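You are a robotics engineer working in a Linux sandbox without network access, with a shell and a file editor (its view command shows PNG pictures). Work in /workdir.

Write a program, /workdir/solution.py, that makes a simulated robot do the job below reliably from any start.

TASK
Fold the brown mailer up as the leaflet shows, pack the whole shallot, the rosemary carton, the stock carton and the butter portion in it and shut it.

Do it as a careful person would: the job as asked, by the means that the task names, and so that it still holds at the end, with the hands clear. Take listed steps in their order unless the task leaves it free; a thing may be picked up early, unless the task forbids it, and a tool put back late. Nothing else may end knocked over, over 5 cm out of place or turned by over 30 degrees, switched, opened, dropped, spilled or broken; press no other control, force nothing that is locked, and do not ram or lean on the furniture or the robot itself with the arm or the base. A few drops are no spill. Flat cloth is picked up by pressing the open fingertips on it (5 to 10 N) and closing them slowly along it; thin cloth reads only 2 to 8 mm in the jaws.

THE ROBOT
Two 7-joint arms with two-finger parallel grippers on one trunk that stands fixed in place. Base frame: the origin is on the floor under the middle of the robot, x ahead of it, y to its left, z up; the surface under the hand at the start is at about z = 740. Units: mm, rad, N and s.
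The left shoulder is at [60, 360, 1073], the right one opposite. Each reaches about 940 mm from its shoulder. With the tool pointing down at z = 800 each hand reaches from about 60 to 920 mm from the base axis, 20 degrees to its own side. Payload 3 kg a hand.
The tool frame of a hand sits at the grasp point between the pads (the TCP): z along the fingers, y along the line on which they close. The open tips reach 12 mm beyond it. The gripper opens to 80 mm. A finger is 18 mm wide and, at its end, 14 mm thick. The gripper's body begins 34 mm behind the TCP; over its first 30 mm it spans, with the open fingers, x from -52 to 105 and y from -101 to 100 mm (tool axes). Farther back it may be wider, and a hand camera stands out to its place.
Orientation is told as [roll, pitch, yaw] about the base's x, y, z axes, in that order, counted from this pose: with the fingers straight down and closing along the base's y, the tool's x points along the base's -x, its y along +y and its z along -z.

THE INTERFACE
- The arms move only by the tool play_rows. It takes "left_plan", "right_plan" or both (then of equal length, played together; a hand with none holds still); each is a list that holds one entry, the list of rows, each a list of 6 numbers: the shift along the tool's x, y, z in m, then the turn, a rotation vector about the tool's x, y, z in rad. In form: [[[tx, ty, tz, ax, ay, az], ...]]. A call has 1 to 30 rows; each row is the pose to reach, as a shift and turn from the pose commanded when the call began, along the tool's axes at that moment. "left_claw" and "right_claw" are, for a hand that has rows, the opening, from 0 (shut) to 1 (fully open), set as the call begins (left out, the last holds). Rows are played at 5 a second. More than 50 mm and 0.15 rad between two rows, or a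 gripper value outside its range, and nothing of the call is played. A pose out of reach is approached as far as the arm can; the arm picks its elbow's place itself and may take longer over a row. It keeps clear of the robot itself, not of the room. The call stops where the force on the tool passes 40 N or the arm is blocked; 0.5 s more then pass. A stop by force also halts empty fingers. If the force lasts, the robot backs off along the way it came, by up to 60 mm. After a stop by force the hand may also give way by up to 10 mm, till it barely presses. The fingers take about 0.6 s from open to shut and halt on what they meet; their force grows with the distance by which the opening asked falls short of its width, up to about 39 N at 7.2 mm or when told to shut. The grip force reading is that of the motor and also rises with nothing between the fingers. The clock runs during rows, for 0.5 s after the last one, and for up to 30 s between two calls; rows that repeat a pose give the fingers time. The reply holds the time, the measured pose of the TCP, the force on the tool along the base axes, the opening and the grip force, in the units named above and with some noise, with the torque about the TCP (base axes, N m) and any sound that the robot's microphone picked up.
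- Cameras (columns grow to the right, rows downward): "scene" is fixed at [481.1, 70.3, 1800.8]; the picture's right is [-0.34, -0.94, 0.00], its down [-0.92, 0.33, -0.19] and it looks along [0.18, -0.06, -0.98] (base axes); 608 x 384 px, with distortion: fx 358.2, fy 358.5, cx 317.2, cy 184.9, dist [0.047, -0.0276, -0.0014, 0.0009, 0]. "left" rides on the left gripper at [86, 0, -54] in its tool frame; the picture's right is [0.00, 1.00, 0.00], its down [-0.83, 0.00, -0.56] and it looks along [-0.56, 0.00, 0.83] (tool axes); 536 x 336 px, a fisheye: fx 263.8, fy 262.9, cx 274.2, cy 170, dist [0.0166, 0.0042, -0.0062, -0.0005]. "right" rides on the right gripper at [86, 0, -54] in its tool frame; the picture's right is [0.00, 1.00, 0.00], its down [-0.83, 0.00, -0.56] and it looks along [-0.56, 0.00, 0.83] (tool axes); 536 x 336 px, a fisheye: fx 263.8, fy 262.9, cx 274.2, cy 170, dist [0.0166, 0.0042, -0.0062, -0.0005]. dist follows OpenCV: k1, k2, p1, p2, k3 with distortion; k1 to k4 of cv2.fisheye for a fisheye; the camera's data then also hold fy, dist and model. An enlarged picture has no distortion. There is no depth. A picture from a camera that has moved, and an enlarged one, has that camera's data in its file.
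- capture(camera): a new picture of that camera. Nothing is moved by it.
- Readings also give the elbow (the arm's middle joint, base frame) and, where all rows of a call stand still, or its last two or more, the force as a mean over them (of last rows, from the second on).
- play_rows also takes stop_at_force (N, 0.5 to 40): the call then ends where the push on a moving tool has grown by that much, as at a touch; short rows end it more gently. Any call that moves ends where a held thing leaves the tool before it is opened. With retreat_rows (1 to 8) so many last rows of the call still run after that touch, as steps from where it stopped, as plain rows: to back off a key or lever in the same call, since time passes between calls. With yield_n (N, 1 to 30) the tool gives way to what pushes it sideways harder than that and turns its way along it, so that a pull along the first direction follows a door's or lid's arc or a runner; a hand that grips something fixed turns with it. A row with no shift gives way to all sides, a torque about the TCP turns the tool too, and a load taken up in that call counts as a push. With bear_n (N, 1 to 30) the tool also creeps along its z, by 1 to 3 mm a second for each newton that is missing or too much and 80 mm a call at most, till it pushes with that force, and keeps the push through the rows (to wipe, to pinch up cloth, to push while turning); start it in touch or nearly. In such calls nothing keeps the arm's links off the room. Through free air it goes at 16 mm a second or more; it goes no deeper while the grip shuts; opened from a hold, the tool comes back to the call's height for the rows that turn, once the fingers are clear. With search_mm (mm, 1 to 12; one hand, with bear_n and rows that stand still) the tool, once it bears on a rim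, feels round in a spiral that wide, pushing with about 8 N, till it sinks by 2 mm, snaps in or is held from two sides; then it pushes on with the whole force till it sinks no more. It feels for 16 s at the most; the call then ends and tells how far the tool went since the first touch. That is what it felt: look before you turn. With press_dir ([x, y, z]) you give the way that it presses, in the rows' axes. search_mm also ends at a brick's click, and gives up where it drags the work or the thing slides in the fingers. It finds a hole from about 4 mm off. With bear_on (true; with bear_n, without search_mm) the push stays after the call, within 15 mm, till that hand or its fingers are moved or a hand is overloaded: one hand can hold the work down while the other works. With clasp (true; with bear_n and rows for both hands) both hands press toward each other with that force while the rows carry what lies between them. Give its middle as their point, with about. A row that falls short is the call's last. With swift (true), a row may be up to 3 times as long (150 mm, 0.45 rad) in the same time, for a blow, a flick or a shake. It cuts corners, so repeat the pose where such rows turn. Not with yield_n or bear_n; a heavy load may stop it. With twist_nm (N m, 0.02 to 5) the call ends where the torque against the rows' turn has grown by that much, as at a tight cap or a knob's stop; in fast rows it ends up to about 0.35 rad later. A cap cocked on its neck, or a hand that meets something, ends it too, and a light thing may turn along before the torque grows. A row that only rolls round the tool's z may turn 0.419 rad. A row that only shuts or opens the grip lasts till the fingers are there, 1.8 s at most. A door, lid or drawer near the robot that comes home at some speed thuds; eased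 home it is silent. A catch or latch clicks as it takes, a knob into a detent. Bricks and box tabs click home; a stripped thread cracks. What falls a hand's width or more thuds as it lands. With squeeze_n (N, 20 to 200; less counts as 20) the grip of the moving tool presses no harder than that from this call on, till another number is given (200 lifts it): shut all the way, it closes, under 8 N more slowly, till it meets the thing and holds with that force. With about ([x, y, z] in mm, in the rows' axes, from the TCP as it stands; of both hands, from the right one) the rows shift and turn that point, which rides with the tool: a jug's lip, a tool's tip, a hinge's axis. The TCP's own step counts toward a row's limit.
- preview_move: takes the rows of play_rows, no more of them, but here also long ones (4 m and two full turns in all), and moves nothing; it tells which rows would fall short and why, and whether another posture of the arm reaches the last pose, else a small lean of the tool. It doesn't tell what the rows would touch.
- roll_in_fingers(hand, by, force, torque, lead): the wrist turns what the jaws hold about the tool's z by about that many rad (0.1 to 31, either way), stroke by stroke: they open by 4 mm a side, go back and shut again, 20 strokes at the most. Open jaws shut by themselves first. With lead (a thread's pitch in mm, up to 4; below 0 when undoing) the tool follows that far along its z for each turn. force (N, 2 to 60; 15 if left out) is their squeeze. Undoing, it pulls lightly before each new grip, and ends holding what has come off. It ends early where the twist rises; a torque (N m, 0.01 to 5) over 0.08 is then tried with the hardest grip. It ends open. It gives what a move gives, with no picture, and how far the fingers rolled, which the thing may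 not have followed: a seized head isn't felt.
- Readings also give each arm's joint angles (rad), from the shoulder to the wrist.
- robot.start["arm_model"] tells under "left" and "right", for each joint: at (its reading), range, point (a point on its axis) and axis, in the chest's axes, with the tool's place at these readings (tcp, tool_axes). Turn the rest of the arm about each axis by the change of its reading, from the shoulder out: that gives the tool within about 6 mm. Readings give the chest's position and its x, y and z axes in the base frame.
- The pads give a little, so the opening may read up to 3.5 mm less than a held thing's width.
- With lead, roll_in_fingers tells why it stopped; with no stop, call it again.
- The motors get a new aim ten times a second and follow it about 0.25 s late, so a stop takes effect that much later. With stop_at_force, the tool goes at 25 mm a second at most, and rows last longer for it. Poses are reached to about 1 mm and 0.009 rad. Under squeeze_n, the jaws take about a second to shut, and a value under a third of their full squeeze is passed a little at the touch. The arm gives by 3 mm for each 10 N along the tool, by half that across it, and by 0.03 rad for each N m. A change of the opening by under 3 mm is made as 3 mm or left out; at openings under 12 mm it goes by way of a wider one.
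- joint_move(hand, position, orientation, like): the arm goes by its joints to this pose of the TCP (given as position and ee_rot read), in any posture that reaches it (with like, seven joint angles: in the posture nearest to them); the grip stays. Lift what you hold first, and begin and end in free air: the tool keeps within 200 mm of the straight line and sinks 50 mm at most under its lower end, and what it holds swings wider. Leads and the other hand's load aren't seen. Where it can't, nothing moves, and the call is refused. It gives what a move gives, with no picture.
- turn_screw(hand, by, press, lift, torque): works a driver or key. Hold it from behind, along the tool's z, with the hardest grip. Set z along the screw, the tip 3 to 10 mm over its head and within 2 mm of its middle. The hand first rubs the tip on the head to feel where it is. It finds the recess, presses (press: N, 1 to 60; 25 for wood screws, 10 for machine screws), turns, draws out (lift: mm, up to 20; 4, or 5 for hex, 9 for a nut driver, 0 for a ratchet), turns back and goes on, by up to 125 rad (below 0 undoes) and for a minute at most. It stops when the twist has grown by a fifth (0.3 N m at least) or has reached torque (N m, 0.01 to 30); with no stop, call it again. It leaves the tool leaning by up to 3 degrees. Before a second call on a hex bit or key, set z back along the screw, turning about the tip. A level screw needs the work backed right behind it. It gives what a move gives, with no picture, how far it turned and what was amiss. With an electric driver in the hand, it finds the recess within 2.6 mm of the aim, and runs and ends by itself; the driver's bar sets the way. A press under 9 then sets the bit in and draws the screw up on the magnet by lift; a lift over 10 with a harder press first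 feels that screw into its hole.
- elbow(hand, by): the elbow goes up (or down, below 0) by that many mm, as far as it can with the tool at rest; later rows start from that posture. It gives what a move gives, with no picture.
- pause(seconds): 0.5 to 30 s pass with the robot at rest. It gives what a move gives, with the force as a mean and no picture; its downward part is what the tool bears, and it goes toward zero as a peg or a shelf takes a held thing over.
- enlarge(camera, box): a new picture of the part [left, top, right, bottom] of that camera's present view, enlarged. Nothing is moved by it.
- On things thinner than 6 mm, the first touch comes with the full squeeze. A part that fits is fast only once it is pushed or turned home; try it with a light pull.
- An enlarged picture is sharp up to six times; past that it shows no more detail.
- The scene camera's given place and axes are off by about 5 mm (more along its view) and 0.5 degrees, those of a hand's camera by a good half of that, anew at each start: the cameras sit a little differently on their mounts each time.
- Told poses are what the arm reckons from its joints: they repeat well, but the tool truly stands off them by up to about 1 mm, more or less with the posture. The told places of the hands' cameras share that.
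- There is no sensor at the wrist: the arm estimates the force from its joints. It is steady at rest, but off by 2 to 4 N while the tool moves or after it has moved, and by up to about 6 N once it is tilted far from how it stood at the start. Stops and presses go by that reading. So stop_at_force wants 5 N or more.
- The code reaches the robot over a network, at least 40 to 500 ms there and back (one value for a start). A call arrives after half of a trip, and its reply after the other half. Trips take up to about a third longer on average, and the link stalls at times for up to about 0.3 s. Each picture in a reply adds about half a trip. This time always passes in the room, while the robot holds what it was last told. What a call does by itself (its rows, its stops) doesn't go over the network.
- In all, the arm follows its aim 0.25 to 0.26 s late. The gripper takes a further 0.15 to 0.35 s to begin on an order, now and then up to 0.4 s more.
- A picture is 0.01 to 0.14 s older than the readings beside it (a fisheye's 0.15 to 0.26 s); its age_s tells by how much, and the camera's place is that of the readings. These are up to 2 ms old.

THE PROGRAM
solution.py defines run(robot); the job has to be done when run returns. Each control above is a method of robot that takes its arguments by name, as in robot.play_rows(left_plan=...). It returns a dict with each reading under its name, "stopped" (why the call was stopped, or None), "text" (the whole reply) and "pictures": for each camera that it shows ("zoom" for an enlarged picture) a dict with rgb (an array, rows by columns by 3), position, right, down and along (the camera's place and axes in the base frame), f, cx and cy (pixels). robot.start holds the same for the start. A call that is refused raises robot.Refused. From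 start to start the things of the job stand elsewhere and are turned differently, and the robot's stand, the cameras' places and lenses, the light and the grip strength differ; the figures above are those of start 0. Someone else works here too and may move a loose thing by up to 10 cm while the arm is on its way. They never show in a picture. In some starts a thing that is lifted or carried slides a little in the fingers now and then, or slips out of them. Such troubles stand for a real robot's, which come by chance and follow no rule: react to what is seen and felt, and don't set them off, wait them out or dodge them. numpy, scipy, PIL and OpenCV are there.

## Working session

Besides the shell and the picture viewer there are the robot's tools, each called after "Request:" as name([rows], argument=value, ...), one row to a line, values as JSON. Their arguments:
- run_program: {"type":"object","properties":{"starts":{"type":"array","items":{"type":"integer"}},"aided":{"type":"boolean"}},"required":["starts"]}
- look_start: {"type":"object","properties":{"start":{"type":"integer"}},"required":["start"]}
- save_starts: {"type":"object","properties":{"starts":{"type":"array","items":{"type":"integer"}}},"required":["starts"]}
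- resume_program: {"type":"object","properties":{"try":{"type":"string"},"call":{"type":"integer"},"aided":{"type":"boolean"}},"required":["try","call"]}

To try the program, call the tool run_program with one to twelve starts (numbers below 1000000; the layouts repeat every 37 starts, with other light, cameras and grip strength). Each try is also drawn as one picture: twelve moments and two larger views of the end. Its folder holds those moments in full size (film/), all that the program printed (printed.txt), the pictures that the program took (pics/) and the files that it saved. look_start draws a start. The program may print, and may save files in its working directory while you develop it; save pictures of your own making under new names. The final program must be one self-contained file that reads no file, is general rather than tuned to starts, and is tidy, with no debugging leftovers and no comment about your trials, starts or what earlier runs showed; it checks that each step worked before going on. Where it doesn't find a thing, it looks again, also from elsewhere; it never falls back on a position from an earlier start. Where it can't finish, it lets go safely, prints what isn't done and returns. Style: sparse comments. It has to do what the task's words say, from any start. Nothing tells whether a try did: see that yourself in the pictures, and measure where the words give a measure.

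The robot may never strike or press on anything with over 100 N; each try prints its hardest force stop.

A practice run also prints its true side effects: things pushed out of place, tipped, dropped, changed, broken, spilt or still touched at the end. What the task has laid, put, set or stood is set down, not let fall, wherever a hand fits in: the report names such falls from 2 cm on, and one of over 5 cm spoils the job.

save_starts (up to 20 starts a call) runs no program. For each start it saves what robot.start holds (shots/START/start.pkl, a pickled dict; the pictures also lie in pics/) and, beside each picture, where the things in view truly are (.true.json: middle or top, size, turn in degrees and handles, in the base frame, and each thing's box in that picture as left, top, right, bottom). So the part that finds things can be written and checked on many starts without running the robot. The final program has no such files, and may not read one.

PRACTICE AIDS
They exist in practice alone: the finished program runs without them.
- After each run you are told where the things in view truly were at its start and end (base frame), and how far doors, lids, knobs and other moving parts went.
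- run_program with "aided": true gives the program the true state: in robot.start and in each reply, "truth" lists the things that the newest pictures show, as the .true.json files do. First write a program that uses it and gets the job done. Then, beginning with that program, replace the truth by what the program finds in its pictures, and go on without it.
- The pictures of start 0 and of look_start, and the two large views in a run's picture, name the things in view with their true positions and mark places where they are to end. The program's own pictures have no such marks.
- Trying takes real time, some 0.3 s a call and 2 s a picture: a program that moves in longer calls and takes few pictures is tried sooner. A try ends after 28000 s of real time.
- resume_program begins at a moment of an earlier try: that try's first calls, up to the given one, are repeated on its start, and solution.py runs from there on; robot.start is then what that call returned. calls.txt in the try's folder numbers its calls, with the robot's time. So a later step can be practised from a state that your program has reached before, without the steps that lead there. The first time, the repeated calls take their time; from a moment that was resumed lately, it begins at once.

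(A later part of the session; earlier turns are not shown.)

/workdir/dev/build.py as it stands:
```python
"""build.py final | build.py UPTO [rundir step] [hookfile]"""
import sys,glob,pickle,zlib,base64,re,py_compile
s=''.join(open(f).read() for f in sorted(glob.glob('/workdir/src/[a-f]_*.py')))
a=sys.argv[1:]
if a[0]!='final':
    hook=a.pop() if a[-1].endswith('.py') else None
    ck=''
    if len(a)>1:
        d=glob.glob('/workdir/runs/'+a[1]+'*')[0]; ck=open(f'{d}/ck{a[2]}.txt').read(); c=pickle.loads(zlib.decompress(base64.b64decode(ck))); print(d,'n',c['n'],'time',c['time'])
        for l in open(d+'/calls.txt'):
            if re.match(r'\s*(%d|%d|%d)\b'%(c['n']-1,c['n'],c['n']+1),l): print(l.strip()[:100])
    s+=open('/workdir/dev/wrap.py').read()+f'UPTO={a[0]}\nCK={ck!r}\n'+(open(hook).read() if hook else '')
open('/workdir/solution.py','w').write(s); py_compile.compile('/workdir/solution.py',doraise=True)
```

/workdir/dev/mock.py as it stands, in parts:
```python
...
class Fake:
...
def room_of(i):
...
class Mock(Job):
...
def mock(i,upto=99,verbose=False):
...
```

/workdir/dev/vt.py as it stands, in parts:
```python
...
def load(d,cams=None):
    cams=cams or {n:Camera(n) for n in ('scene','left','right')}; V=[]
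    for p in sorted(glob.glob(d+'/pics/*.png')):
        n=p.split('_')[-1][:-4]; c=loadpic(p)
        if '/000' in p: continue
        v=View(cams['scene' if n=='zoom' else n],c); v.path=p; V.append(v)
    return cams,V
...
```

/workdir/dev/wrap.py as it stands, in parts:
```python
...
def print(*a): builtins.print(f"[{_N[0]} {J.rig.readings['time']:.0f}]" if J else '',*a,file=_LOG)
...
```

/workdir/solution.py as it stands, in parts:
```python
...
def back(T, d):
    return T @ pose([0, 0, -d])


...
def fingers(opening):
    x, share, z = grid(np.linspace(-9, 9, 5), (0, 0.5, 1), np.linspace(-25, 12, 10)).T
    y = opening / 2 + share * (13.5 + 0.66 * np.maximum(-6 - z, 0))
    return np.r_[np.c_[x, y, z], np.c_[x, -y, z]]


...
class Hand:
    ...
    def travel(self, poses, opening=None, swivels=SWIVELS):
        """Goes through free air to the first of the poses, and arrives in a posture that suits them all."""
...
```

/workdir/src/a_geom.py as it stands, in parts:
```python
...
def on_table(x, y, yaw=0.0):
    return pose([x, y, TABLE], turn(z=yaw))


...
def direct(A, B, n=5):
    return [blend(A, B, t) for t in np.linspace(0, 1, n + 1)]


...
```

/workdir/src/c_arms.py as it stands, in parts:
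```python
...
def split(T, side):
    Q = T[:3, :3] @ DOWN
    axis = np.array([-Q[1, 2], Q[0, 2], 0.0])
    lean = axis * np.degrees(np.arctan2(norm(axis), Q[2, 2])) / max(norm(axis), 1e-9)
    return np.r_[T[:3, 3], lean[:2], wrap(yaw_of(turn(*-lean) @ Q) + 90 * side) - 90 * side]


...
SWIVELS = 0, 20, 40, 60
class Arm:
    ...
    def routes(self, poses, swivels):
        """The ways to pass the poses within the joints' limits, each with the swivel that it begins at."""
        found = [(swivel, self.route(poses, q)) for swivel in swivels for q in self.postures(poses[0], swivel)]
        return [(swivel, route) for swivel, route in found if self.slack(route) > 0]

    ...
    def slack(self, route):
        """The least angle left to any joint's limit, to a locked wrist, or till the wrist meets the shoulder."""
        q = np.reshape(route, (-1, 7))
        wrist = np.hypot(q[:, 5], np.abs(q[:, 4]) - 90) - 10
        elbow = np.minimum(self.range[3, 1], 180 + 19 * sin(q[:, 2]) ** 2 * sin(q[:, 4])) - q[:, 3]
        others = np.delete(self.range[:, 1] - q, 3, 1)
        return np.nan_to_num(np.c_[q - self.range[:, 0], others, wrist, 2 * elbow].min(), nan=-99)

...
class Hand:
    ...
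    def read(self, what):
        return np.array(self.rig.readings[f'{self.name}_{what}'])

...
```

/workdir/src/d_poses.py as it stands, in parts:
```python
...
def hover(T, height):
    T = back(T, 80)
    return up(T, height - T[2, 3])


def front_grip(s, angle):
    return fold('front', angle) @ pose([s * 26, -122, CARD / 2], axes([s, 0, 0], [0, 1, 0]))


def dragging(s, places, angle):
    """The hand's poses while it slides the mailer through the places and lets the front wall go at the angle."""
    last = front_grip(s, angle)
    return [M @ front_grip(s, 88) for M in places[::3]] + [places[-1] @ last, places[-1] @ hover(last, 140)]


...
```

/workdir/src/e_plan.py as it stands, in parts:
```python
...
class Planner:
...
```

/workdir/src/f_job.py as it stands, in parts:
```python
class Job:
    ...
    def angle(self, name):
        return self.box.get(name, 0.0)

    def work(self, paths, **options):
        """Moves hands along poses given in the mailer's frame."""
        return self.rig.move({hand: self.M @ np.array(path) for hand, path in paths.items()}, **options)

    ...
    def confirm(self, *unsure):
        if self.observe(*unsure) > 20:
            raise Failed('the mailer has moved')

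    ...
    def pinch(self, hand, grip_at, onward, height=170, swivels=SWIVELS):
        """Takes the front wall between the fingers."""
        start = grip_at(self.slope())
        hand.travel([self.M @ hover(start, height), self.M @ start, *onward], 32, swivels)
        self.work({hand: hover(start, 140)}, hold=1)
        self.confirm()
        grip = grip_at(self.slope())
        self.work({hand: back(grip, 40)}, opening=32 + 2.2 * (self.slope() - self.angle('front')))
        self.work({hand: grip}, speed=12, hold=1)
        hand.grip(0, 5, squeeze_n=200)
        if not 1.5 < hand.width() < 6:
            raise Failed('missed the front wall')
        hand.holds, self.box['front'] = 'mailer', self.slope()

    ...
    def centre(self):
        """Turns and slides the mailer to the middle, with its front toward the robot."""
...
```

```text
truly, at the end (base frame, mm): brown mailer middle [478.0, 8.0, 741.0], turned -90.0 degrees; whole shallot middle [449.0, 6.0, 758.0], turned 37.0 degrees; brown mailer inside top [482.0, 8.0, 743.0], turned -90.0 degrees; rosemary carton middle [485.0, 56.0, 754.0], turned -179.0 degrees; stock carton middle [468.0, -46.0, 754.0], turned -180.0 degrees; butter portion middle [508.0, -3.0, 754.0], turned 0.0 degrees; brown mailer left wall top middle [478.0, 113.0, 805.0], turned to 80.1 degrees (shut 90.0, open 0.0); brown mailer right wall top middle [478.0, -97.0, 805.0], turned to 86.1 degrees (shut 90.0, open 0.0); brown mailer left outer wall middle [478.0, 116.0, 773.0], turned to 89.6 degrees (shut 90.0, open 0.0); decaf pod middle [482.0, 520.0, 762.0], turned 60.0 degrees; brown mailer left lid wing middle [477.0, 104.0, 780.0], turned to 92.0 degrees (shut 90.0, open 0.0); brown mailer left inner wall middle [478.0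, 109.0, 775.0], turned to 99.1 degrees (shut 90.0, open 0.0); brown mailer left front ear middle [440.0, 113.0, 772.0], turned to 89.6 degrees (shut 90.0, open 0.0); brown mailer left back ear middle [515.0, 113.0, 771.0], turned to 89.6 degrees (shut 90.0, open 0.0); brown mailer right outer wall middle [478.0, -101.0, 773.0], turned to 89.6 degrees (shut 90.0, open 0.0); dark roast pod middle [400.0, 520.0, 762.0], turned -40.0 degrees
truly, parts that move: brown mailer right front ear turns from 90 (shut) to 0 (open) degrees: -0 at the start, -0 to 139.3 on the way, 89.6 at the end; brown mailer left lid wing turns from 90 (shut) to 0 (open) degrees: 0 at the start, 0 to 157.2 on the way, 92 at the end; brown mailer lid turns from 90 (shut) to 0 (open) degrees: -0 at the start, -1.4 to 89.5 on the way, 89.5 at the end; brown mailer left back ear turns from 90 (shut) to 0 (open) degrees: -0 at the start, -0 to 138.9 on the way, 89.6 at the end; brown mailer front wall turns from 90 (shut) to 0 (open) degrees: -0 at the start, -0 to 126.3 on the way, 89.1 at the end; brown mailer back wall turns from 90 (shut) to 0 (open) degrees: 0 at the start, 0 to 136.5 on the way, 91.2 at the end; brown mailer right outer wall turns from 90 (shut) to 0 (open) degrees: 0 at the start, -1.2 to 94.2 on the way, 89.6 at the end; brown mailer tuck flap turns from 90 (shut) to 0 (open) degrees: 0 at the start, -0.1 to 114 on the way, 90.1 at the end
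The mailer is folded, packed and shut.

start 141: the program ran to its end; ended at 364 s after 192 calls; force stops 0; side effects: none; picture: runs/110_start141/film.png
truly, at the start (base frame, mm): brown mailer middle [567.0, -3.0, 742.0], turned 128.0 degrees; whole shallot middle [552.0, 348.0, 755.0], turned 35.0 degrees; brown mailer inside top [564.0, -6.0, 743.0], turned 128.0 degrees; rosemary carton middle [462.0, 319.0, 751.0], turned 103.0 degrees; stock carton middle [415.0, -323.0, 751.0], turned 92.0 degrees; butter portion middle [536.0, -365.0, 751.0], turned -98.0 degrees; brown mailer right front ear middle [563.0, 165.0, 742.0], turned to -0.0 degrees (shut 90.0, open 0.0); brown mailer front wall middle [647.0, 58.0, 742.0], turned to -0.0 degrees (shut 90.0, open 0.0); brown mailer left lid wing middle [482.0, -222.0, 742.0], turned to -0.0 degrees (shut 90.0, open 0.0); brown mailer right outer wall middle [482.0, 108.0, 742.0], turned to 0.0 degrees (shut 90.0, open 0.0); brown mailer right wall top middle [460.0, 135.0, 742.0], turned to -0.0 degrees (shut 90.0, open 0.0); brown mailer left back ear middle [572.0, -171.0, 742.0], turned to -0.0 degrees (shut 90.0, open 0.0); brown mailer right inner wall middle [439.0, 162.0, 742.0], turned to -0.0 degrees (shut 90.0, open 0.0); brown mailer lid middle [410.0, -125.0, 742.0], turned to -0.0 degrees (shut 90.0, open 0.0); brown mailer tuck flap middle [334.0, -183.0, 741.0], turned to 0.0 degrees (shut 90.0, open 0.0); brown mailer back wall middle [488.0, -65.0, 742.0], turned to 0.0 degrees (shut 90.0, open 0.0)
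truly, at the end (base frame, mm): brown mailer middle [481.0, 124.0, 742.0], turned 180.0 degrees; whole shallot middle [542.0, 364.0, 755.0], turned -2.0 degrees; brown mailer inside top [481.0, 120.0, 743.0], turned 180.0 degrees; rosemary carton middle [477.0, 424.0, 751.0], turned -180.0 degrees; stock carton middle [632.0, -364.0, 751.0], turned 180.0 degrees; butter portion middle [523.0, -375.0, 751.0], turned 180.0 degrees; brown mailer front wall middle [481.0, 204.0, 771.0], turned to 69.6 degrees (shut 90.0, open 0.0); brown mailer tuck flap middle [480.0, -46.0, 943.0], turned to -0.0 degrees (shut 90.0, open 0.0); brown mailer right front ear middle [345.0, 204.0, 770.0], turned to 0.0 degrees (shut 90.0, open 0.0); golden thyme seedling middle [460.0, -520.0, 791.0], turned -90.0 degrees; brown mailer left front ear middle [617.0, 203.0, 770.0], turned to 0.0 degrees (shut 90.0, open 0.0); rosemary seedling middle [555.0, -520.0, 791.0], turned -90.0 degrees; brown mailer lid middle [480.0, -4.0, 858.0], turned to -0.1 degrees (shut 90.0, open 0.0); purple basil seedling middle [650.0, -520.0, 791.0], turned -90.0 degrees; dark roast pod middle [450.0, 570.0, 762.0], turned -40.0 degrees; decaf pod middle [532.0, 570.0, 762.0], turned 60.0 degrees
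truly, parts that move: brown mailer right front ear turns from 90 (shut) to 0 (open) degrees: -0 at the start, -0 to -0 on the way, 0 at the end; brown mailer front wall turns from 90 (shut) to 0 (open) degrees: -0 at the start, -0 to 125.7 on the way, 69.6 at the end; brown mailer left lid wing turns from 90 (shut) to 0 (open) degrees: -0 at the start, -0 to 0.1 on the way, 0.1 at the end; brown mailer right outer wall turns from 90 (shut) to 0 (open) degrees: 0 at the start, -0.4 to 0.2 on the way, -0.4 at the end; brown mailer right wall top turns from 90 (shut) to 0 (open) degrees: -0 at the start, -0 to -0 on the way, -0 at the end; brown mailer left back ear turns from 90 (shut) to 0 (open) degrees: -0 at the start, -0 to -0 on the way, 0 at the end; brown mailer right inner wall turns from 90 (shut) to 0 (open) degrees: -0 at the start, -0 to -0 on the way, -0 at the end; brown mailer lid turns from 90 (shut) to 0 (open) degrees: -0 at the start, -0.2 to 2.3 on the way, -0.1 at the end
Trouble: a pose is out of reach
Trouble: a pose is out of reach
Trouble: a pose is out of reach
Trouble: a pose is out of reach
Trouble: a pose is out of reach
Trouble: a pose is out of reach
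Trouble: a pose is out of reach
Trouble: a pose is out of reach
Trouble: a pose is out of reach
Not done: fold in a front ear; fold in a back ear; fold in a front ear; fold in a back ear; roll and lock a side wall; roll and lock a side wall; pack the butter; pack the rosemary; pack the stock; pack the shallot; crease the tuck flap; fold in the lid wings; shut the lid
```

```bash
cd /workdir; for d in runs/110_*; do echo "== $d"; cat $d/printed.txt | cut -c1-200; done
```

```text
== runs/110_start132
The mailer is folded, packed and shut.
== runs/110_start133
Trouble: stopped in row 11 (left hand): the held thing left the tool; the commanded pose is now the measured one
The mailer is folded, packed and shut.
== runs/110_start134
Trouble: nothing was felt where it was seen
Trouble: the mailer has moved
Trouble: the mailer has moved
Trouble: the mailer has moved
Trouble: stopped in row 9 (right hand): the force on the tool passed its limit at 40 N (the readings are from after the stop); the commanded pose is now the measured one
Trouble: stopped in row 9 (left hand): the force on the tool passed its limit at 43 N (the readings are from after the stop); the commanded pose is now the measured one
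Trouble: stopped in row 9 (left hand): the force on the tool passed its limit at 44 N (the readings are from after the stop); the commanded pose is now the measured one
Trouble: stopped in row 10 (left hand): the force on the tool passed its limit at 45 N (the readings are from after the stop); the commanded pose is now the measured one
Trouble: stopped in row 11 (left hand): the force on the tool passed its limit at 42 N (the readings are from after the stop); the commanded pose is now the measured one
Trouble: stopped in row 11 (left hand): the force on the tool passed its limit at 42 N (the readings are from after the stop); the commanded pose is now the measured one
Not done: shut the lid
== runs/110_start135
The mailer is folded, packed and shut.
== runs/110_start136
The mailer is folded, packed and shut.
== runs/110_start137
The mailer is folded, packed and shut.
== runs/110_start138
Trouble: joint_move was refused: it found no way there; nothing moved
The mailer is folded, packed and shut.
== runs/110_start139
The mailer is folded, packed and shut.
== runs/110_start140
The mailer is folded, packed and shut.
== runs/110_start141
Trouble: a pose is out of reach
Trouble: a pose is out of reach
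Trouble: a pose is out of reach
Trouble: a pose is out of reach
Trouble: a pose is out of reach
Trouble: a pose is out of reach
Trouble: a pose is out of reach
Trouble: a pose is out of reach
Trouble: a pose is out of reach
Not done: fold in a front ear; fold in a back ear; fold in a front ear; fold in a back ear; roll and lock a side wall; roll and lock a side wall; pack the butter; pack the rosemary; pack the stock; pa
== runs/110_start158
Trouble: the hand met something beside the butter
Trouble: stopped in row 3 (left hand): the held thing left the tool; the commanded pose is now the measured one
The mailer is folded, packed and shut.
== runs/110_start166
The mailer is folded, packed and shut.
```

```bash
cd /workdir; grep -n "def fold_ear" -A 42 src/f_job.py; grep -n "def routes" -A 16 src/c_arms.py; grep -n "^SWIVELS" src/*.py; tail -42 runs/110_start141/calls.txt | tr '\n' ';'; sed -n 60,114p dev/mock.py; python3 -c "
from PIL import Image
import glob
ds=sorted(glob.glob('runs/110_start*'))
W=Image.new('RGB',(2000,960))
for i,d in enumerate(ds):
    im=Image.open(sorted(glob.glob(d+'/film/[0-9]*'))[-1]).convert('RGB'); im.thumbnail((500,320)); W.paste(im,(500*(i%4),320*(i//4)))
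W.save('view/e.png'); print(ds)"
```

```text
607:    def fold_ear(self, kind, hand):
608-        s = -hand.side
609-        ear = kind, s
610-        self.bending = [ear]
611-        self.hold(hand.other)
612-        wall = self.angle(PANELS[ear][0])
613-
614-        def outward(angle, gap, u, z):
615-            return pose([s * u, 0, z]) @ behind_ear(ear, wall, angle, gap)
616-        path = [behind_ear(ear, wall, angle) for angle in np.linspace(0, 140 if kind == 'front ear' else 135, 19)]
617-        hand.travel(self.M @ [outward(0, 10, 110, 110), *path[::3]], 0)
618-        self.work({hand: outward(0, 10, 35, 8)})
619-        self.work({hand: outward(0, 10, 0, 0)}, speed=20)
620-        self.work({hand: path}, speed=8)
621-        self.rig.pause(10)
622-        self.work({hand: [behind_ear(ear, wall, angle) for angle in range(125, 59, -10)] + [outward(60, 0, 60, 50)]},
623-                  speed=15)
624-        self.rest(hand)
625-        self.check(ear, 82, 62)
626-
627-    def fold_side(self, hand):
628-        s, holder = -hand.side, hand.other
629-        outer, top, inner = [(part, s) for part in ('outer', 'top', 'inner')]
630-        if s in self.locked:
631-            return
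632-        self.bending = [outer, top, inner]
633-        self.centre()
634-        if self.angle(outer) < 35 and self.angle(inner) < 25:
635-            self.raise_side(hand, s)
636-        if self.locked:
637-            self.hold(holder)
638-        else:
639-            self.press_ears(holder)
640-        if hand.aim[2, 3] > TABLE + 150:
641-            hand.travel(self.M @ [straddle(s, 230, 150, 18), roll(s, 63), roll(s, 135)], STRADDLE)
642-        if self.angle(inner) < 25:
643-            self.work({hand: side_arc(s, 52, 70, 90, 105, 116)}, speed=10, hold=1)
644-            path = [roll(s, angle) for angle in range(63, 136, 3)]
645-        else:
646-            path = [fold(outer, angle) @ roll(s, 130) for angle in np.linspace(max(self.angle(outer), 50) - 90, 0, 12)]
647-            self.work({hand: back(path[0], 60)})
648-        self.box.update({top: 50, inner: 50})
649-        self.work({hand: path}, speed=2, hold=1)
103:    def routes(self, poses, swivels):
104-        """The ways to pass the poses within the joints' limits, each with the swivel that it begins at."""
105-        found = [(swivel, self.route(poses, q)) for swivel in swivels for q in self.postures(poses[0], swivel)]
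106-        return [(swivel, route) for swivel, route in found if self.slack(route) > 0]
107-
108-    def route(self, poses, q):
109-        """The joint angles at each of the poses, passing from one to the next in rows."""
110-        found, last = [], poses[0]
111-        for T in poses:
112-            for X in between(last, T, self.side, rows_needed(last, T, self.side, 90, 20)):
113-                q = self.solve(X, q)
114-            found.append(q)
115-            last = T
116-        return np.array(found)
117-
118-    def slack(self, route):
119-        """The least angle left to any joint's limit, to a locked wrist, or till the wrist meets the shoulder."""
src/c_arms.py:48:SWIVELS = 0, 20, 40, 60
151 316.9 s capture;152 317.0 s capture;153 319.5 s play_rows;154 320.2 s play_rows;155 321.4 s pause;156 322.4 s play_rows;157 324.6 s play_rows;158 324.7 s capture;159 324.8 s capture;160 327.4 s play_rows;161 328.2 s play_rows;162 329.3 s pause;163 330.4 s play_rows;164 332.6 s play_rows;165 332.7 s capture;166 332.8 s capture;167 335.2 s play_rows;168 336.0 s play_rows;169 337.1 s pause;170 338.1 s play_rows;171 340.5 s play_rows;172 340.6 s capture;173 340.7 s capture;174 343.1 s play_rows;175 343.8 s play_rows;176 345.0 s pause;177 346.1 s play_rows;178 348.3 s play_rows;179 348.3 s capture;180 348.5 s capture;181 350.9 s play_rows;182 351.7 s play_rows;183 352.8 s pause;184 353.9 s play_rows;185 356.2 s play_rows;186 356.3 s capture;187 356.4 s capture;188 359.0 s play_rows;189 359.9 s play_rows;190 361.1 s pause;191 362.1 s play_rows;192 364.3 s play_rows;    def joint_move(s,hand,position,orientation,like):
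        q0=s.q[hand]; q1=np.degrees(like); s.free=True
        for t in np.linspace(0,1,9)[1:]: s.q[hand]=q0+(q1-q0)*t; s.T[hand]=s.arm[hand].forward(s.q[hand])[0]; s.audit([hand])
        s.T[hand]=pose(position,Rotation.from_euler('xyz',orientation).as_matrix()@DOWN); s.t+=2.5+np.abs(q1-q0).max()/60; s.swings+=1; return s.reply()
    swings=0
    def pause(s,seconds): s.t+=seconds; return s.reply()
def frames():
    f=sys._getframe()
    while f: yield f; f=f.f_back
Hand.feel=lambda s,T,d,depth: 0
def room_of(i):
    p=f'/tmp/room{i}.pkl'
    T=truth(i); box=placed_at({},tframe(T)); items={n:dict(x=T[k]['centre'][0],y=T[k]['centre'][1],yaw=T[k]['yaw'],size=GOODS[n]) for n,k in N.items() if k in T}
    c=sorted(glob.glob(f'/workdir/runs/08[1-9]_start{i}/ck1.txt')+glob.glob(f'/workdir/runs/09*_start{i}/ck1.txt'))
    if c:
        import zlib,base64; c=pickle.loads(zlib.decompress(base64.b64decode(open(c[-1]).read()))); r=Room.__new__(Room); r.__dict__.update(c['room']); return c['job']['box'],c['job']['items'],r
    d=sorted(glob.glob(f'/workdir/runs/07[23]_start{i}'))
    if d: V=load(d[-1])[1]; V=V[:3]+V[4:8]
    else: V=[View(Camera(n),loadpic(f'/workdir/shots/{i}/pics/000_{n}.png')) for n in ('scene','left','right')]
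    return box,items,Room(V,box,items.values())
class Mock(Job):
    def view(s,n): s.rig.robot.t+=0.4; s.pics+=1
    pics=0
    def survey(s):
        s.sweep(430,360,320,0,25); s.sweep(540,260,270,-90,10); s.sweep(640,230,260,-165,0)
        s.box,s.items,s.room=room_of(s.i); s.planner=Planner(s.hands,s.room)
        for n in s.items: s.items[n].update(name=n,score=2)
        T=truth(s.i)
        for n,k in N.items():
            if k in T and abs(s.items[n]['y']-T[k]['centre'][1])>50: s.items[n].update(x=T[k]['centre'][0],y=T[k]['centre'][1],yaw=T[k]['yaw'],size=GOODS[n])
    def observe(s,*u): s.view(0); s.view(0); return 0
    def pick(s,name,offset=0,*a):
        global find_item
        find_item=lambda n,*a: dict(s.items[n],score=2); s.rig.robot.thing=s.items[name]['size'][1]; s.off=offset
        try: return Job.pick(s,name,offset,*a)
        finally: s.rig.robot.thing=3
    def in_hand(s,h): return s.off
    def cover(s,*a): return np.zeros((5,2))
    def park(s,n,needed): a=s.items[n]; t=time.process_time(); Job.park(s,n,needed); b=s.items[n]; print('   park',n,'cpu%.1f'%(time.process_time()-t),[round(a[k]) for k in ('x','y','yaw')],[round(b[k]) for k in ('x','y','yaw')])
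    def shove(s,p,d): print('   shove',d,list(p.values())); Job.shove(s,p,d)
    def lift_edge(s,h,u,f): print('   front',h.name,u,f); Job.lift_edge(s,h,u,f)
    def drag(s,h,sd,pl): print('   drag',h.name,sd,round(yaw_of(pl[0])),np.round(pl[-1][:2,3])); Job.drag(s,h,sd,pl)
def mock(i,upto=99,verbose=False):
    F=Fake(i); F.verbose=verbose; j=Mock(F); j.i=i; F.job=j; print('start',i)
    for k,(name,step) in enumerate(j.steps()):
        if k>upto: break
        F.reset(); t0=time.time()
        try: step()
        except Failed as e: print('   FAILED',name,e); break
        lim=dict(slack=10,clash=0,arm=0,hand=40,box=8,tipbox=25,lowy=0)
        bad={k:v for k,v in F.worst.items() if v[0]<lim[k]}
        if bad or verbose: print('  ',name,f't={F.t:.0f} n={F.n} sw={F.swings} pics={j.pics}',bad)
    return j
if __name__=='__main__':
    for i in eval(sys.argv[1]): mock(i,int(sys.argv[2]),len(sys.argv)>3)
['runs/110_start132', 'runs/110_start133', 'runs/110_start134', 'runs/110_start135', 'runs/110_start136', 'runs/110_start137', 'runs/110_start138', 'runs/110_start139', 'runs/110_start140', 'runs/110_start141', 'runs/110_start158', 'runs/110_start166']
```

View /workdir/view/e.png

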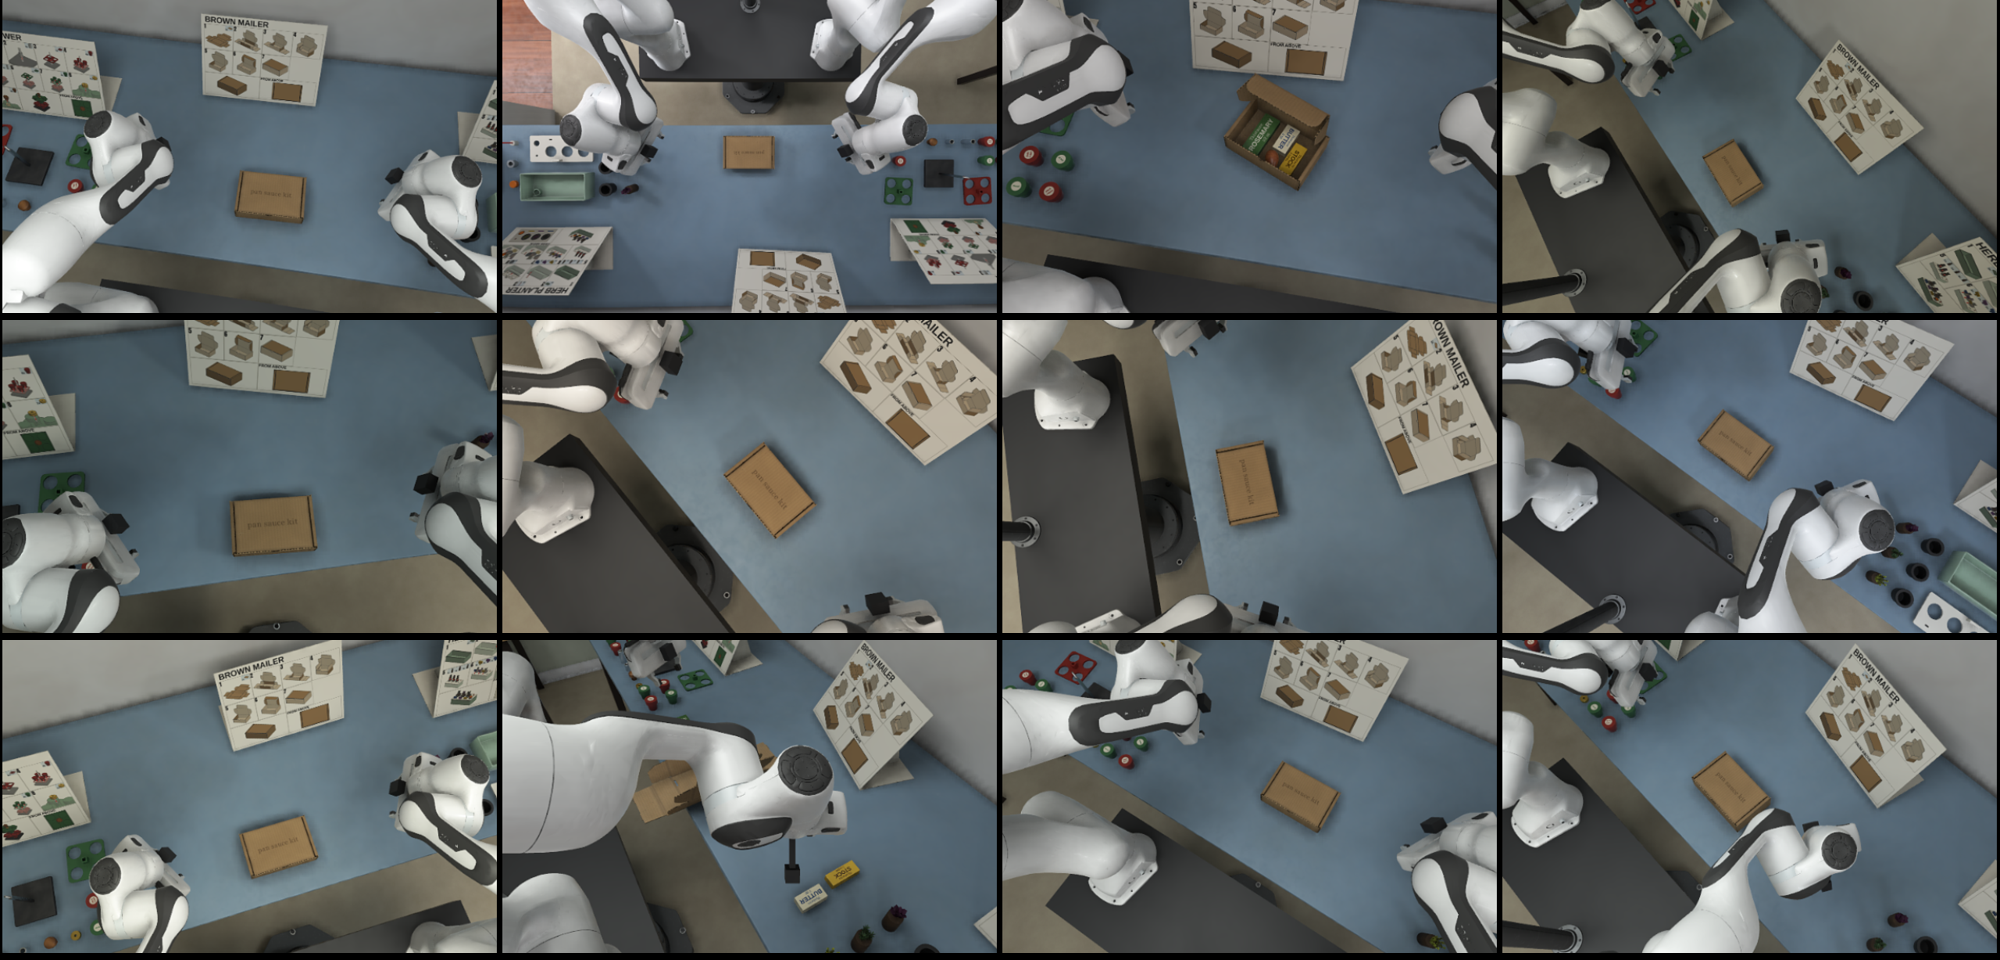

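```bash
cd /workdir; sed -n 568,606p src/f_job.py; grep -n "def aloft" -A 14 src/c_arms.py; sed -n 125,152p runs/110_start141/calls.txt | tr '\n' ';'; ls runs/110_start141/pics | grep json | tail -8; sed -n 296,308p src/c_arms.py; python3 - <<'E'
import json,glob
for f in sorted(glob.glob('/workdir/runs/110_start141/pics/*.json'))[-8:]:
    d=json.load(open(f)); print(f[-15:],[round(x) for x in d['position']],[round(x,2) for x in d['along']],[round(x,2) for x in d['right']])
E
```

```text
    def centre(self):
        """Turns and slides the mailer to the middle, with its front toward the robot."""
        goal, hand = self.planner.centre(), self.lead
        if self.near(goal, 22, 7):
            return
        s = -hand.side
        self.let_go()
        self.stand_aside(hand.other)
        hand.rise(320)
        places = direct(self.M, goal, 12)
        self.pinch(hand, lambda angle: front_grip(s, angle), dragging(s, places, 75), 320)
        rest = self.angle('front')
        self.drag(hand, s, places)
        self.unpinch(hand, lambda angle: front_grip(s, angle), rest)
        self.rest(hand.other)
        self.observe()
        if not self.near(goal, 22, 7):
            raise Failed('the mailer has not followed the hand')

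    def hold(self, hand):
        """Has this hand hold the front wall upright and press the mailer onto the table."""
        self.swivels = SWIVELS
        self.centre()
        if not hand.holds:
            self.let_go()
            self.rest(hand.other)
            self.pinch(hand, lambda angle: front_hold(-hand.side, angle), [], swivels=[60])
            self.box['front'] = 90
            self.work({hand: front_hold(-hand.side, 90)}, speed=5, spin=4)
            self.work({hand: up(front_hold(-hand.side, 90), -7)}, speed=2, hold=1)
            self.confirm()

    def let_go(self):
        for hand in self.hands:
            if hand.holds:
                self.work({hand: front_hold(-hand.side, 90)}, speed=4)
                self.unpinch(hand, lambda angle: front_hold(-hand.side, angle), 90 if self.locked else 76)
                self.rest(hand)

136:    def aloft(self, T, height):
137-        """T raised to that height at least. Near the shoulder it leans outward, which spares the elbow."""
138-        outward = (T[:3, 3] - moved(self.chest, self.points[1]))[:2]
139-        radius = norm(outward)
140-        lean = max(20 * ramp(radius, 370, 270) * ramp(height, 24, 100),
141-                   0.27 * (299 - radius) + 6 * ramp(height, 24, 60))
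142-        x, y = lean * outward / radius
143-        return pose([*T[:2, 3], max(T[2, 3], TABLE + height)], turn(-y, x) @ T[:3, :3])
144-
145-    def errand(self, T, onward):
146-        """The way down to a grasp, and from there through the onward poses."""
147-        poses = [self.aloft(T, height) for height in (135, 60, 0)]
148-        return poses + direct(self.aloft(T, 85), onward[0]) + list(onward[1:]) if len(onward) else poses
149-
150-    def bones(self, q):
125 241.8 s play_rows;126 245.2 s play_rows;127 249.0 s play_rows;128 261.5 s pause;129 268.1 s play_rows;130 272.8 s play_rows;131 277.3 s play_rows;132 289.9 s pause;133 294.4 s play_rows;134 295.2 s play_rows;135 296.8 s play_rows;136 298.1 s play_rows;137 298.1 s capture;138 298.2 s capture;139 301.5 s play_rows;140 302.4 s play_rows;141 303.7 s pause;142 305.9 s play_rows;143 308.9 s play_rows;144 309.0 s capture;145 309.1 s capture;146 311.5 s play_rows;147 312.3 s play_rows;148 313.4 s pause;149 314.4 s play_rows;150 316.9 s play_rows;151 316.9 s capture;152 317.0 s capture;199_left.json
200_right.json
206_left.json
207_right.json
214_left.json
215_right.json
221_left.json
222_right.json
        for q in way:
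            T = self.arm.forward(q)[0]
            try:
                reply = self.rig.call(
                    'joint_move', hand=self.name, position=T[:3, 3].tolist(), like=np.radians(q).tolist(),
                    orientation=Rotation.from_matrix(T[:3, :3] @ DOWN).as_euler('xyz').tolist())
            except Failed as refusal:
                print(f'Trouble: {refusal}')
                continue
            self.aim, self.adrift = (self.at(), True) if reply['stopped'] else (T, False)
            if reply['stopped']:
                raise Failed(reply['stopped'])

s/199_left.json [420, 406, 1045] [0.4, -0.69, -0.61] [0.87, 0.5, -0.0]
/200_right.json [420, -405, 1045] [0.4, 0.68, -0.61] [-0.86, 0.5, -0.0]
s/206_left.json [420, 406, 1046] [0.39, -0.69, -0.61] [0.87, 0.5, -0.0]
/207_right.json [420, -405, 1045] [0.4, 0.68, -0.61] [-0.86, 0.5, -0.0]
s/214_left.json [420, 406, 1045] [0.4, -0.68, -0.61] [0.87, 0.5, 0.0]
/215_right.json [420, -405, 1045] [0.4, 0.68, -0.61] [-0.86, 0.5, -0.0]
s/221_left.json [420, 406, 1045] [0.4, -0.69, -0.61] [0.87, 0.5, -0.0]
/222_right.json [420, -405, 1045] [0.4, 0.68, -0.61] [-0.86, 0.5, -0.0]
```

```bash
cd /workdir; cat > dev/t141.py <<'E'
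import sys; sys.argv=['x']
src=open('/workdir/dev/mock.py').read().split("if __name__")[0]; exec(src)
F=Fake(30); j=Mock(F); hand=j.rig.right; s=1; arm=hand.arm
j.box,j.items,j.room=room_of(30); j.planner=Planner(j.hands,j.room); goal=j.planner.centre(); print(goal[:2,3])
for (x,y,a) in ((481,124,180),(483,127,181),(479,127,179)):
  M=on_table(x,y,a); places=direct(M,goal,12)
  for ang in (62,66,70,75):
    st=front_grip(s,ang); out=[]
    for P in ([M@hover(st,320),M@st,*dragging(s,places,75)],[M@hover(st,320)],[M@hover(st,320),M@st],[M@hover(st,270),M@st,*dragging(s,places,75)]):
        R=arm.routes(np.reshape(P,(-1,4,4)),SWIVELS); out.append([(sw,round(arm.slack(r))) for sw,r in R])
    print((x,y,a),ang,out,flush=True)
E
grep -n "def hover" -A 10 src/d_poses.py; grep -n "def dragging" -A 6 src/*.py; sed -n 118,135p src/c_arms.py;  grep -n "def postures" -A 22 src/c_arms.py; timeout 40 python3 dev/t141.py
```

```text
54:def hover(T, height):
55-    T = back(T, 80)
56-    return up(T, height - T[2, 3])
57-
58-
59-def front_grip(s, angle):
60-    return fold('front', angle) @ pose([s * 26, -122, CARD / 2], axes([s, 0, 0], [0, 1, 0]))
61-
62-
63-def dragging(s, places, angle):
64-    """The hand's poses while it slides the mailer through the places and lets the front wall go at the angle."""
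src/d_poses.py:63:def dragging(s, places, angle):
src/d_poses.py-64-    """The hand's poses while it slides the mailer through the places and lets the front wall go at the angle."""
src/d_poses.py-65-    last = front_grip(s, angle)
src/d_poses.py-66-    return [M @ front_grip(s, 88) for M in places[::3]] + [places[-1] @ last, places[-1] @ hover(last, 140)]
src/d_poses.py-67-
src/d_poses.py-68-
src/d_poses.py-69-def front_hold(s, angle):
    def slack(self, route):
        """The least angle left to any joint's limit, to a locked wrist, or till the wrist meets the shoulder."""
        q = np.reshape(route, (-1, 7))
        wrist = np.hypot(q[:, 5], np.abs(q[:, 4]) - 90) - 10
        elbow = np.minimum(self.range[3, 1], 180 + 19 * sin(q[:, 2]) ** 2 * sin(q[:, 4])) - q[:, 3]
        others = np.delete(self.range[:, 1] - q, 3, 1)
        return np.nan_to_num(np.c_[q - self.range[:, 0], others, wrist, 2 * elbow].min(), nan=-99)

    def legs(self, a, b, splits=2):
        """Postures from a to b, between which the tool stays near the straight line."""
        line = (self.forward(a)[0] + self.forward(b)[0])[:3, 3] / 2
        middle = self.forward((a + b) / 2)[0]
        if not splits or norm(middle[:3, 3] - line) < 70 and middle[2, 3] > line[2] - 25:
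            return [b]
        via = self.solve(pose(line + [0, 0, 15], middle[:3, :3]), (a + b) / 2)
        via = via if np.isfinite(via).all() else (a + b) / 2
        return self.legs(a, via, splits - 1) + self.legs(via, b, splits - 1)

89:    def postures(self, T, swivel):
90-        """The joint angles that reach T at that swivel, with the shoulder turned either way."""
91-        q = np.array([0, 15, 0, 110, 0, 55, -45.0])
92-        home = self.forward(q)[0]
93-        for share in (0.3, 0.6, 1):
94-            q = self.solve(home, q, swivel * share)
95-        start, goal = split(home, self.side), split(T, self.side)
96-        for x in steps([start, np.r_[goal[:5], start[5]]], 5):
97-            q = self.solve(join(x), q, swivel)
98-        middle = self.range[6].mean()
99-        q[6] = middle + wrap(q[6] + (goal[5] - start[5]) * self.side - middle)
100-        q = self.solve(T, q, swivel)
101-        return [q for q in (q, np.r_[wrap(q[0] + 180), -q[1], wrap(q[2] + 180), q[3:]]) if self.slack(q) > 0]
102-
103-    def routes(self, poses, swivels):
104-        """The ways to pass the poses within the joints' limits, each with the swivel that it begins at."""
105-        found = [(swivel, self.route(poses, q)) for swivel in swivels for q in self.postures(poses[0], swivel)]
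106-        return [(swivel, route) for swivel, route in found if self.slack(route) > 0]
107-
108-    def route(self, poses, q):
109-        """The joint angles at each of the poses, passing from one to the next in rows."""
110-        found, last = [], poses[0]
111-        for T in poses:
[485.   0.]
(481, 124, 180) 62 [[], [], [], []]
(481, 124, 180) 66 [[], [], [], []]
(481, 124, 180) 70 [[], [], [], [(0, 24), (20, 17), (40, 21), (60, 20)]]
(481, 124, 180) 75 [[(0, 28), (20, 17), (40, 31), (60, 20)], [(0, 34), (20, 33), (20, 13), (40, 32), (40, 17), (60, 30), (60, 12)], [(0, 34), (20, 33), (20, 9), (40, 32), (40, 10), (60, 20), (60, 2)], [(0, 28), (20, 17), (40, 30), (60, 22)]]
(483, 127, 181) 62 [[], [], [], []]
(483, 127, 181) 66 [[], [], [], []]
(483, 127, 181) 70 [[], [], [], [(0, 22), (20, 17), (40, 20), (60, 18)]]
(483, 127, 181) 75 [[(0, 28), (20, 17), (40, 31), (60, 20)], [(0, 33), (20, 32), (20, 12), (40, 31), (40, 18), (60, 29), (60, 13)], [(0, 33), (20, 32), (20, 9), (40, 31), (40, 11), (60, 20), (60, 2)], [(0, 28), (20, 17), (40, 30), (60, 22)]]
(479, 127, 179) 62 [[], [], [], []]
(479, 127, 179) 66 [[], [], [], []]
(479, 127, 179) 70 [[], [], [], [(0, 20), (20, 17), (40, 17), (60, 15)]]
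(479, 127, 179) 75 [[(0, 28), (20, 17), (40, 30), (60, 20)], [(0, 32), (20, 31), (20, 12), (40, 30), (40, 18), (60, 28), (60, 13)], [(0, 32), (20, 31), (20, 9), (40, 30), (40, 11), (60, 20), (60, 3)], [(0, 28), (20, 17), (40, 30), (60, 22)]]
```

```bash
cd /workdir; python3 - <<'E'
s=open('src/f_job.py').read()
a=s.index('        """Takes the front wall between the fingers."""')
b=s.index("        self.work({hand: grip}, speed=12, hold=1)\n        hand.grip(0, 5, squeeze_n=200)")
s=s[:a]+'''        """Takes the front wall between the fingers, more upright than it stands if it leans out of reach."""
        for tilt in (0, 6, 10, 14):
            start = grip_at(self.slope() + tilt)
            poses = np.array([self.M @ hover(start, height), self.M @ start, *onward])
            if hand.arm.routes(poses, swivels):
                break
        hand.travel(poses, 32, swivels)
        self.work({hand: hover(start, 140)}, hold=1)
        self.confirm()
        slope = self.slope() + tilt
        grip = grip_at(slope)
        self.work({hand: back(grip, 40)}, opening=32 + 2.2 * (slope - self.angle('front')))
'''+s[b:]
assert s.count("hand.holds, self.box['front'] = 'mailer', self.slope()")==1
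s=s.replace("hand.holds, self.box['front'] = 'mailer', self.slope()","hand.holds, self.box['front'] = 'mailer', slope")
open('src/f_job.py','w').write(s)
E
python3 dev/build.py final; diff final_0117.py solution.py
cat > dev/t141b.py <<'E'
import sys; A=int(sys.argv[1]); sys.argv=['x']
exec(open('/workdir/dev/mock.py').read().split("if __name__")[0])
rb=Job.raise_back
def raise_back(s): rb(s); s.box['front']=A; print('   bench',s.M[:2,3].round(),s.lead.name)
Job.raise_back=raise_back
j=mock(30,4,True); print('end',A,{k:round(float(v)) for k,v in j.box.items()})
E
(timeout 100 python3 dev/mock.py "[14]" 99 > /tmp/m14.txt 2>&1; echo rc $? >> /tmp/m14.txt) & 
for a in 64 69; do (timeout 100 python3 dev/t141b.py $a > /tmp/m$a.txt 2>&1; echo rc $? >> /tmp/m$a.txt) & done; wait; head -12 dev/mock.py | cut -c1-160; for f in 14 64 69; do cut -c1-220 /tmp/m$f.txt; done
```

```text
1644,1646c1644,1650
<         """Takes the front wall between the fingers."""
<         start = grip_at(self.slope())
<         hand.travel([self.M @ hover(start, height), self.M @ start, *onward], 32, swivels)
---
>         """Takes the front wall between the fingers, more upright than it stands if it leans out of reach."""
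>         for tilt in (0, 6, 10, 14):
>             start = grip_at(self.slope() + tilt)
>             poses = np.array([self.M @ hover(start, height), self.M @ start, *onward])
>             if hand.arm.routes(poses, swivels):
>                 break
>         hand.travel(poses, 32, swivels)
1649,1650c1653,1655
<         grip = grip_at(self.slope())
<         self.work({hand: back(grip, 40)}, opening=32 + 2.2 * (self.slope() - self.angle('front')))
---
>         slope = self.slope() + tilt
>         grip = grip_at(slope)
>         self.work({hand: back(grip, 40)}, opening=32 + 2.2 * (slope - self.angle('front')))
1655c1660
<         hand.holds, self.box['front'] = 'mailer', self.slope()
---
>         hand.holds, self.box['front'] = 'mailer', slope
exec(open('/workdir/dev/vt.py').read())
import pickle,os,builtins
N={'butter':'butter portion','rosemary':'rosemary carton','stock':'stock carton','shallot':'whole shallot'}
BOXES=np.array([[[-24,-104,-115],[24,104,-34]],[[-52,-16,-85],[-28,16,-44]],[[76,-16,-85],[113,16,-48]],[[24,-8,-100],[80,8,-68]],[[-45,-45,-260],[45,45,-105]],
PTS=np.concatenate([block(B[0,0],B[1,0],B[0,1],B[1,1],B[0,2],B[1,2],22) for B in BOXES])
def hand_gap(A,B):
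    if norm(A[:3,3]-B[:3,3])>480: return 300
    return min(norm(np.maximum(0,np.maximum(X[0]-P,P-X[1])),axis=1).min() for T in (inv(A)@B,inv(B)@A) for P in [moved(T,PTS)] for X in BOXES)
def box_gap(T,box,w,parts=BODY):
    P=moved(T,parts); best=(1e9,None)
    for (n,(_,_,o)),F in zip(PANELS.items(),MAILER.frames(box)):
        Q=moved(inv(F),P); d=np.hypot(np.minimum(depth_in(o,Q),0),Q[:,2]-1.6).min()-1.6
start 14
   park stock cpu0.5 [542, -242, 177] [500, -364, 0]
   park rosemary cpu0.5 [400, 329, 86] [440, 376, 0]
   park butter cpu0.5 [343, -152, 111] [392, -376, 0]
   front right -38 0
   raise the front wall t=181 n=67 sw=11 pics=13 {'slack': (-7, 'rq6@raise_front:442'), 'hand': (9, '@raise_front:440')}
   drag right 1 -34 [ 480. -120.]
   drag left -1 0 [485.   0.]
   fold in a front ear t=531 n=184 sw=32 pics=41 {'slack': (5, 'lq4@rest:69<let_go:610')}
   roll and lock a side wall t=675 n=240 sw=37 pics=49 {'slack': (4, 'rq4@rest:69<let_go:610'), 'hand': (34, '@raise_side:680<fold_side:640')}
   roll and lock a side wall t=767 n=278 sw=39 pics=57 {'hand': (24, '@fold_side:654')}
   pack the rosemary t=857 n=320 sw=44 pics=65 {'slack': (-10, 'lq1@put_in:308<pack:280')}
rc 0
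start 30
   find the mailer and the groceries t=12 n=3 sw=0 pics=6 {}
   park shallot cpu0.8 [546, 345, 36] [536, 364, 0]
   park butter cpu0.9 [535, -364, 82] [524, -376, 0]
   park stock cpu0.8 [414, -323, 92] [632, -364, 0]
   park rosemary cpu0.6 [459, 319, 104] [476, 424, 0]
   front left 38 0
   raise the front wall t=178 n=69 sw=4 pics=14 {'box': (-1, 'lid@raise_front:434'), 'hand': (9, '@raise_front:440'), 'lowy': (-136, 'l@release:247<set_down:239')}
   drag left 1 128 [480. 120.]
   bench [480. 120.] right
   raise the back wall t=311 n=111 sw=5 pics=24 {'box': (-1, 'flap@swing:539<raise_back:561'), 'lowy': (-6, 'l@raise_back:543')}
   drag right 1 180 [485.   0.]
   fold in a front ear t=410 n=146 sw=12 pics=34 {'slack': (7, 'rq4@pinch:485<hold:599'), 'box': (-2, 'lid@drag:510<centre:585')}
   fold in a back ear t=437 n=153 sw=12 pics=36 {'box': (4, "('front ear', -1)@fold_ear:625")}
end 64 {'x': 485, 'y': 0, 'yaw': -90, 'front': 90, 'back': 64, ('front ear', -1): 82, ('back ear', -1): 82}
rc 0
start 30
   find the mailer and the groceries t=12 n=3 sw=0 pics=6 {}
   park shallot cpu0.8 [546, 345, 36] [536, 364, 0]
   park butter cpu0.8 [535, -364, 82] [524, -376, 0]
   park stock cpu0.8 [414, -323, 92] [632, -364, 0]
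   park rosemary cpu0.7 [459, 319, 104] [476, 424, 0]
   front left 38 0
   raise the front wall t=178 n=69 sw=4 pics=14 {'box': (-1, 'lid@raise_front:434'), 'hand': (9, '@raise_front:440'), 'lowy': (-136, 'l@release:247<set_down:239')}
   drag left 1 128 [480. 120.]
   bench [480. 120.] right
   raise the back wall t=311 n=111 sw=5 pics=24 {'box': (-1, 'flap@swing:539<raise_back:561'), 'lowy': (-6, 'l@raise_back:543')}
   drag right 1 180 [485.   0.]
   fold in a front ear t=396 n=143 sw=9 pics=34 {'slack': (9, 'lq4@fold_ear:625'), 'box': (-2, 'lid@drag:510<centre:585')}
   fold in a back ear t=423 n=150 sw=9 pics=36 {'box': (4, "('front ear', -1)@fold_ear:625")}
end 69 {'x': 485, 'y': 0, 'yaw': -90, 'front': 90, 'back': 64, ('front ear', -1): 82, ('back ear', -1): 82}
rc 0
```

```bash
cd /workdir; python3 dev/build.py final; python3 -c "import solution; print(callable(solution.run))"; grep -nE "_truth|open\(|pickle|hook|aided" solution.py; wc -l solution.py; cp solution.py final_0209.py
```

```text
True
2033 solution.py
```

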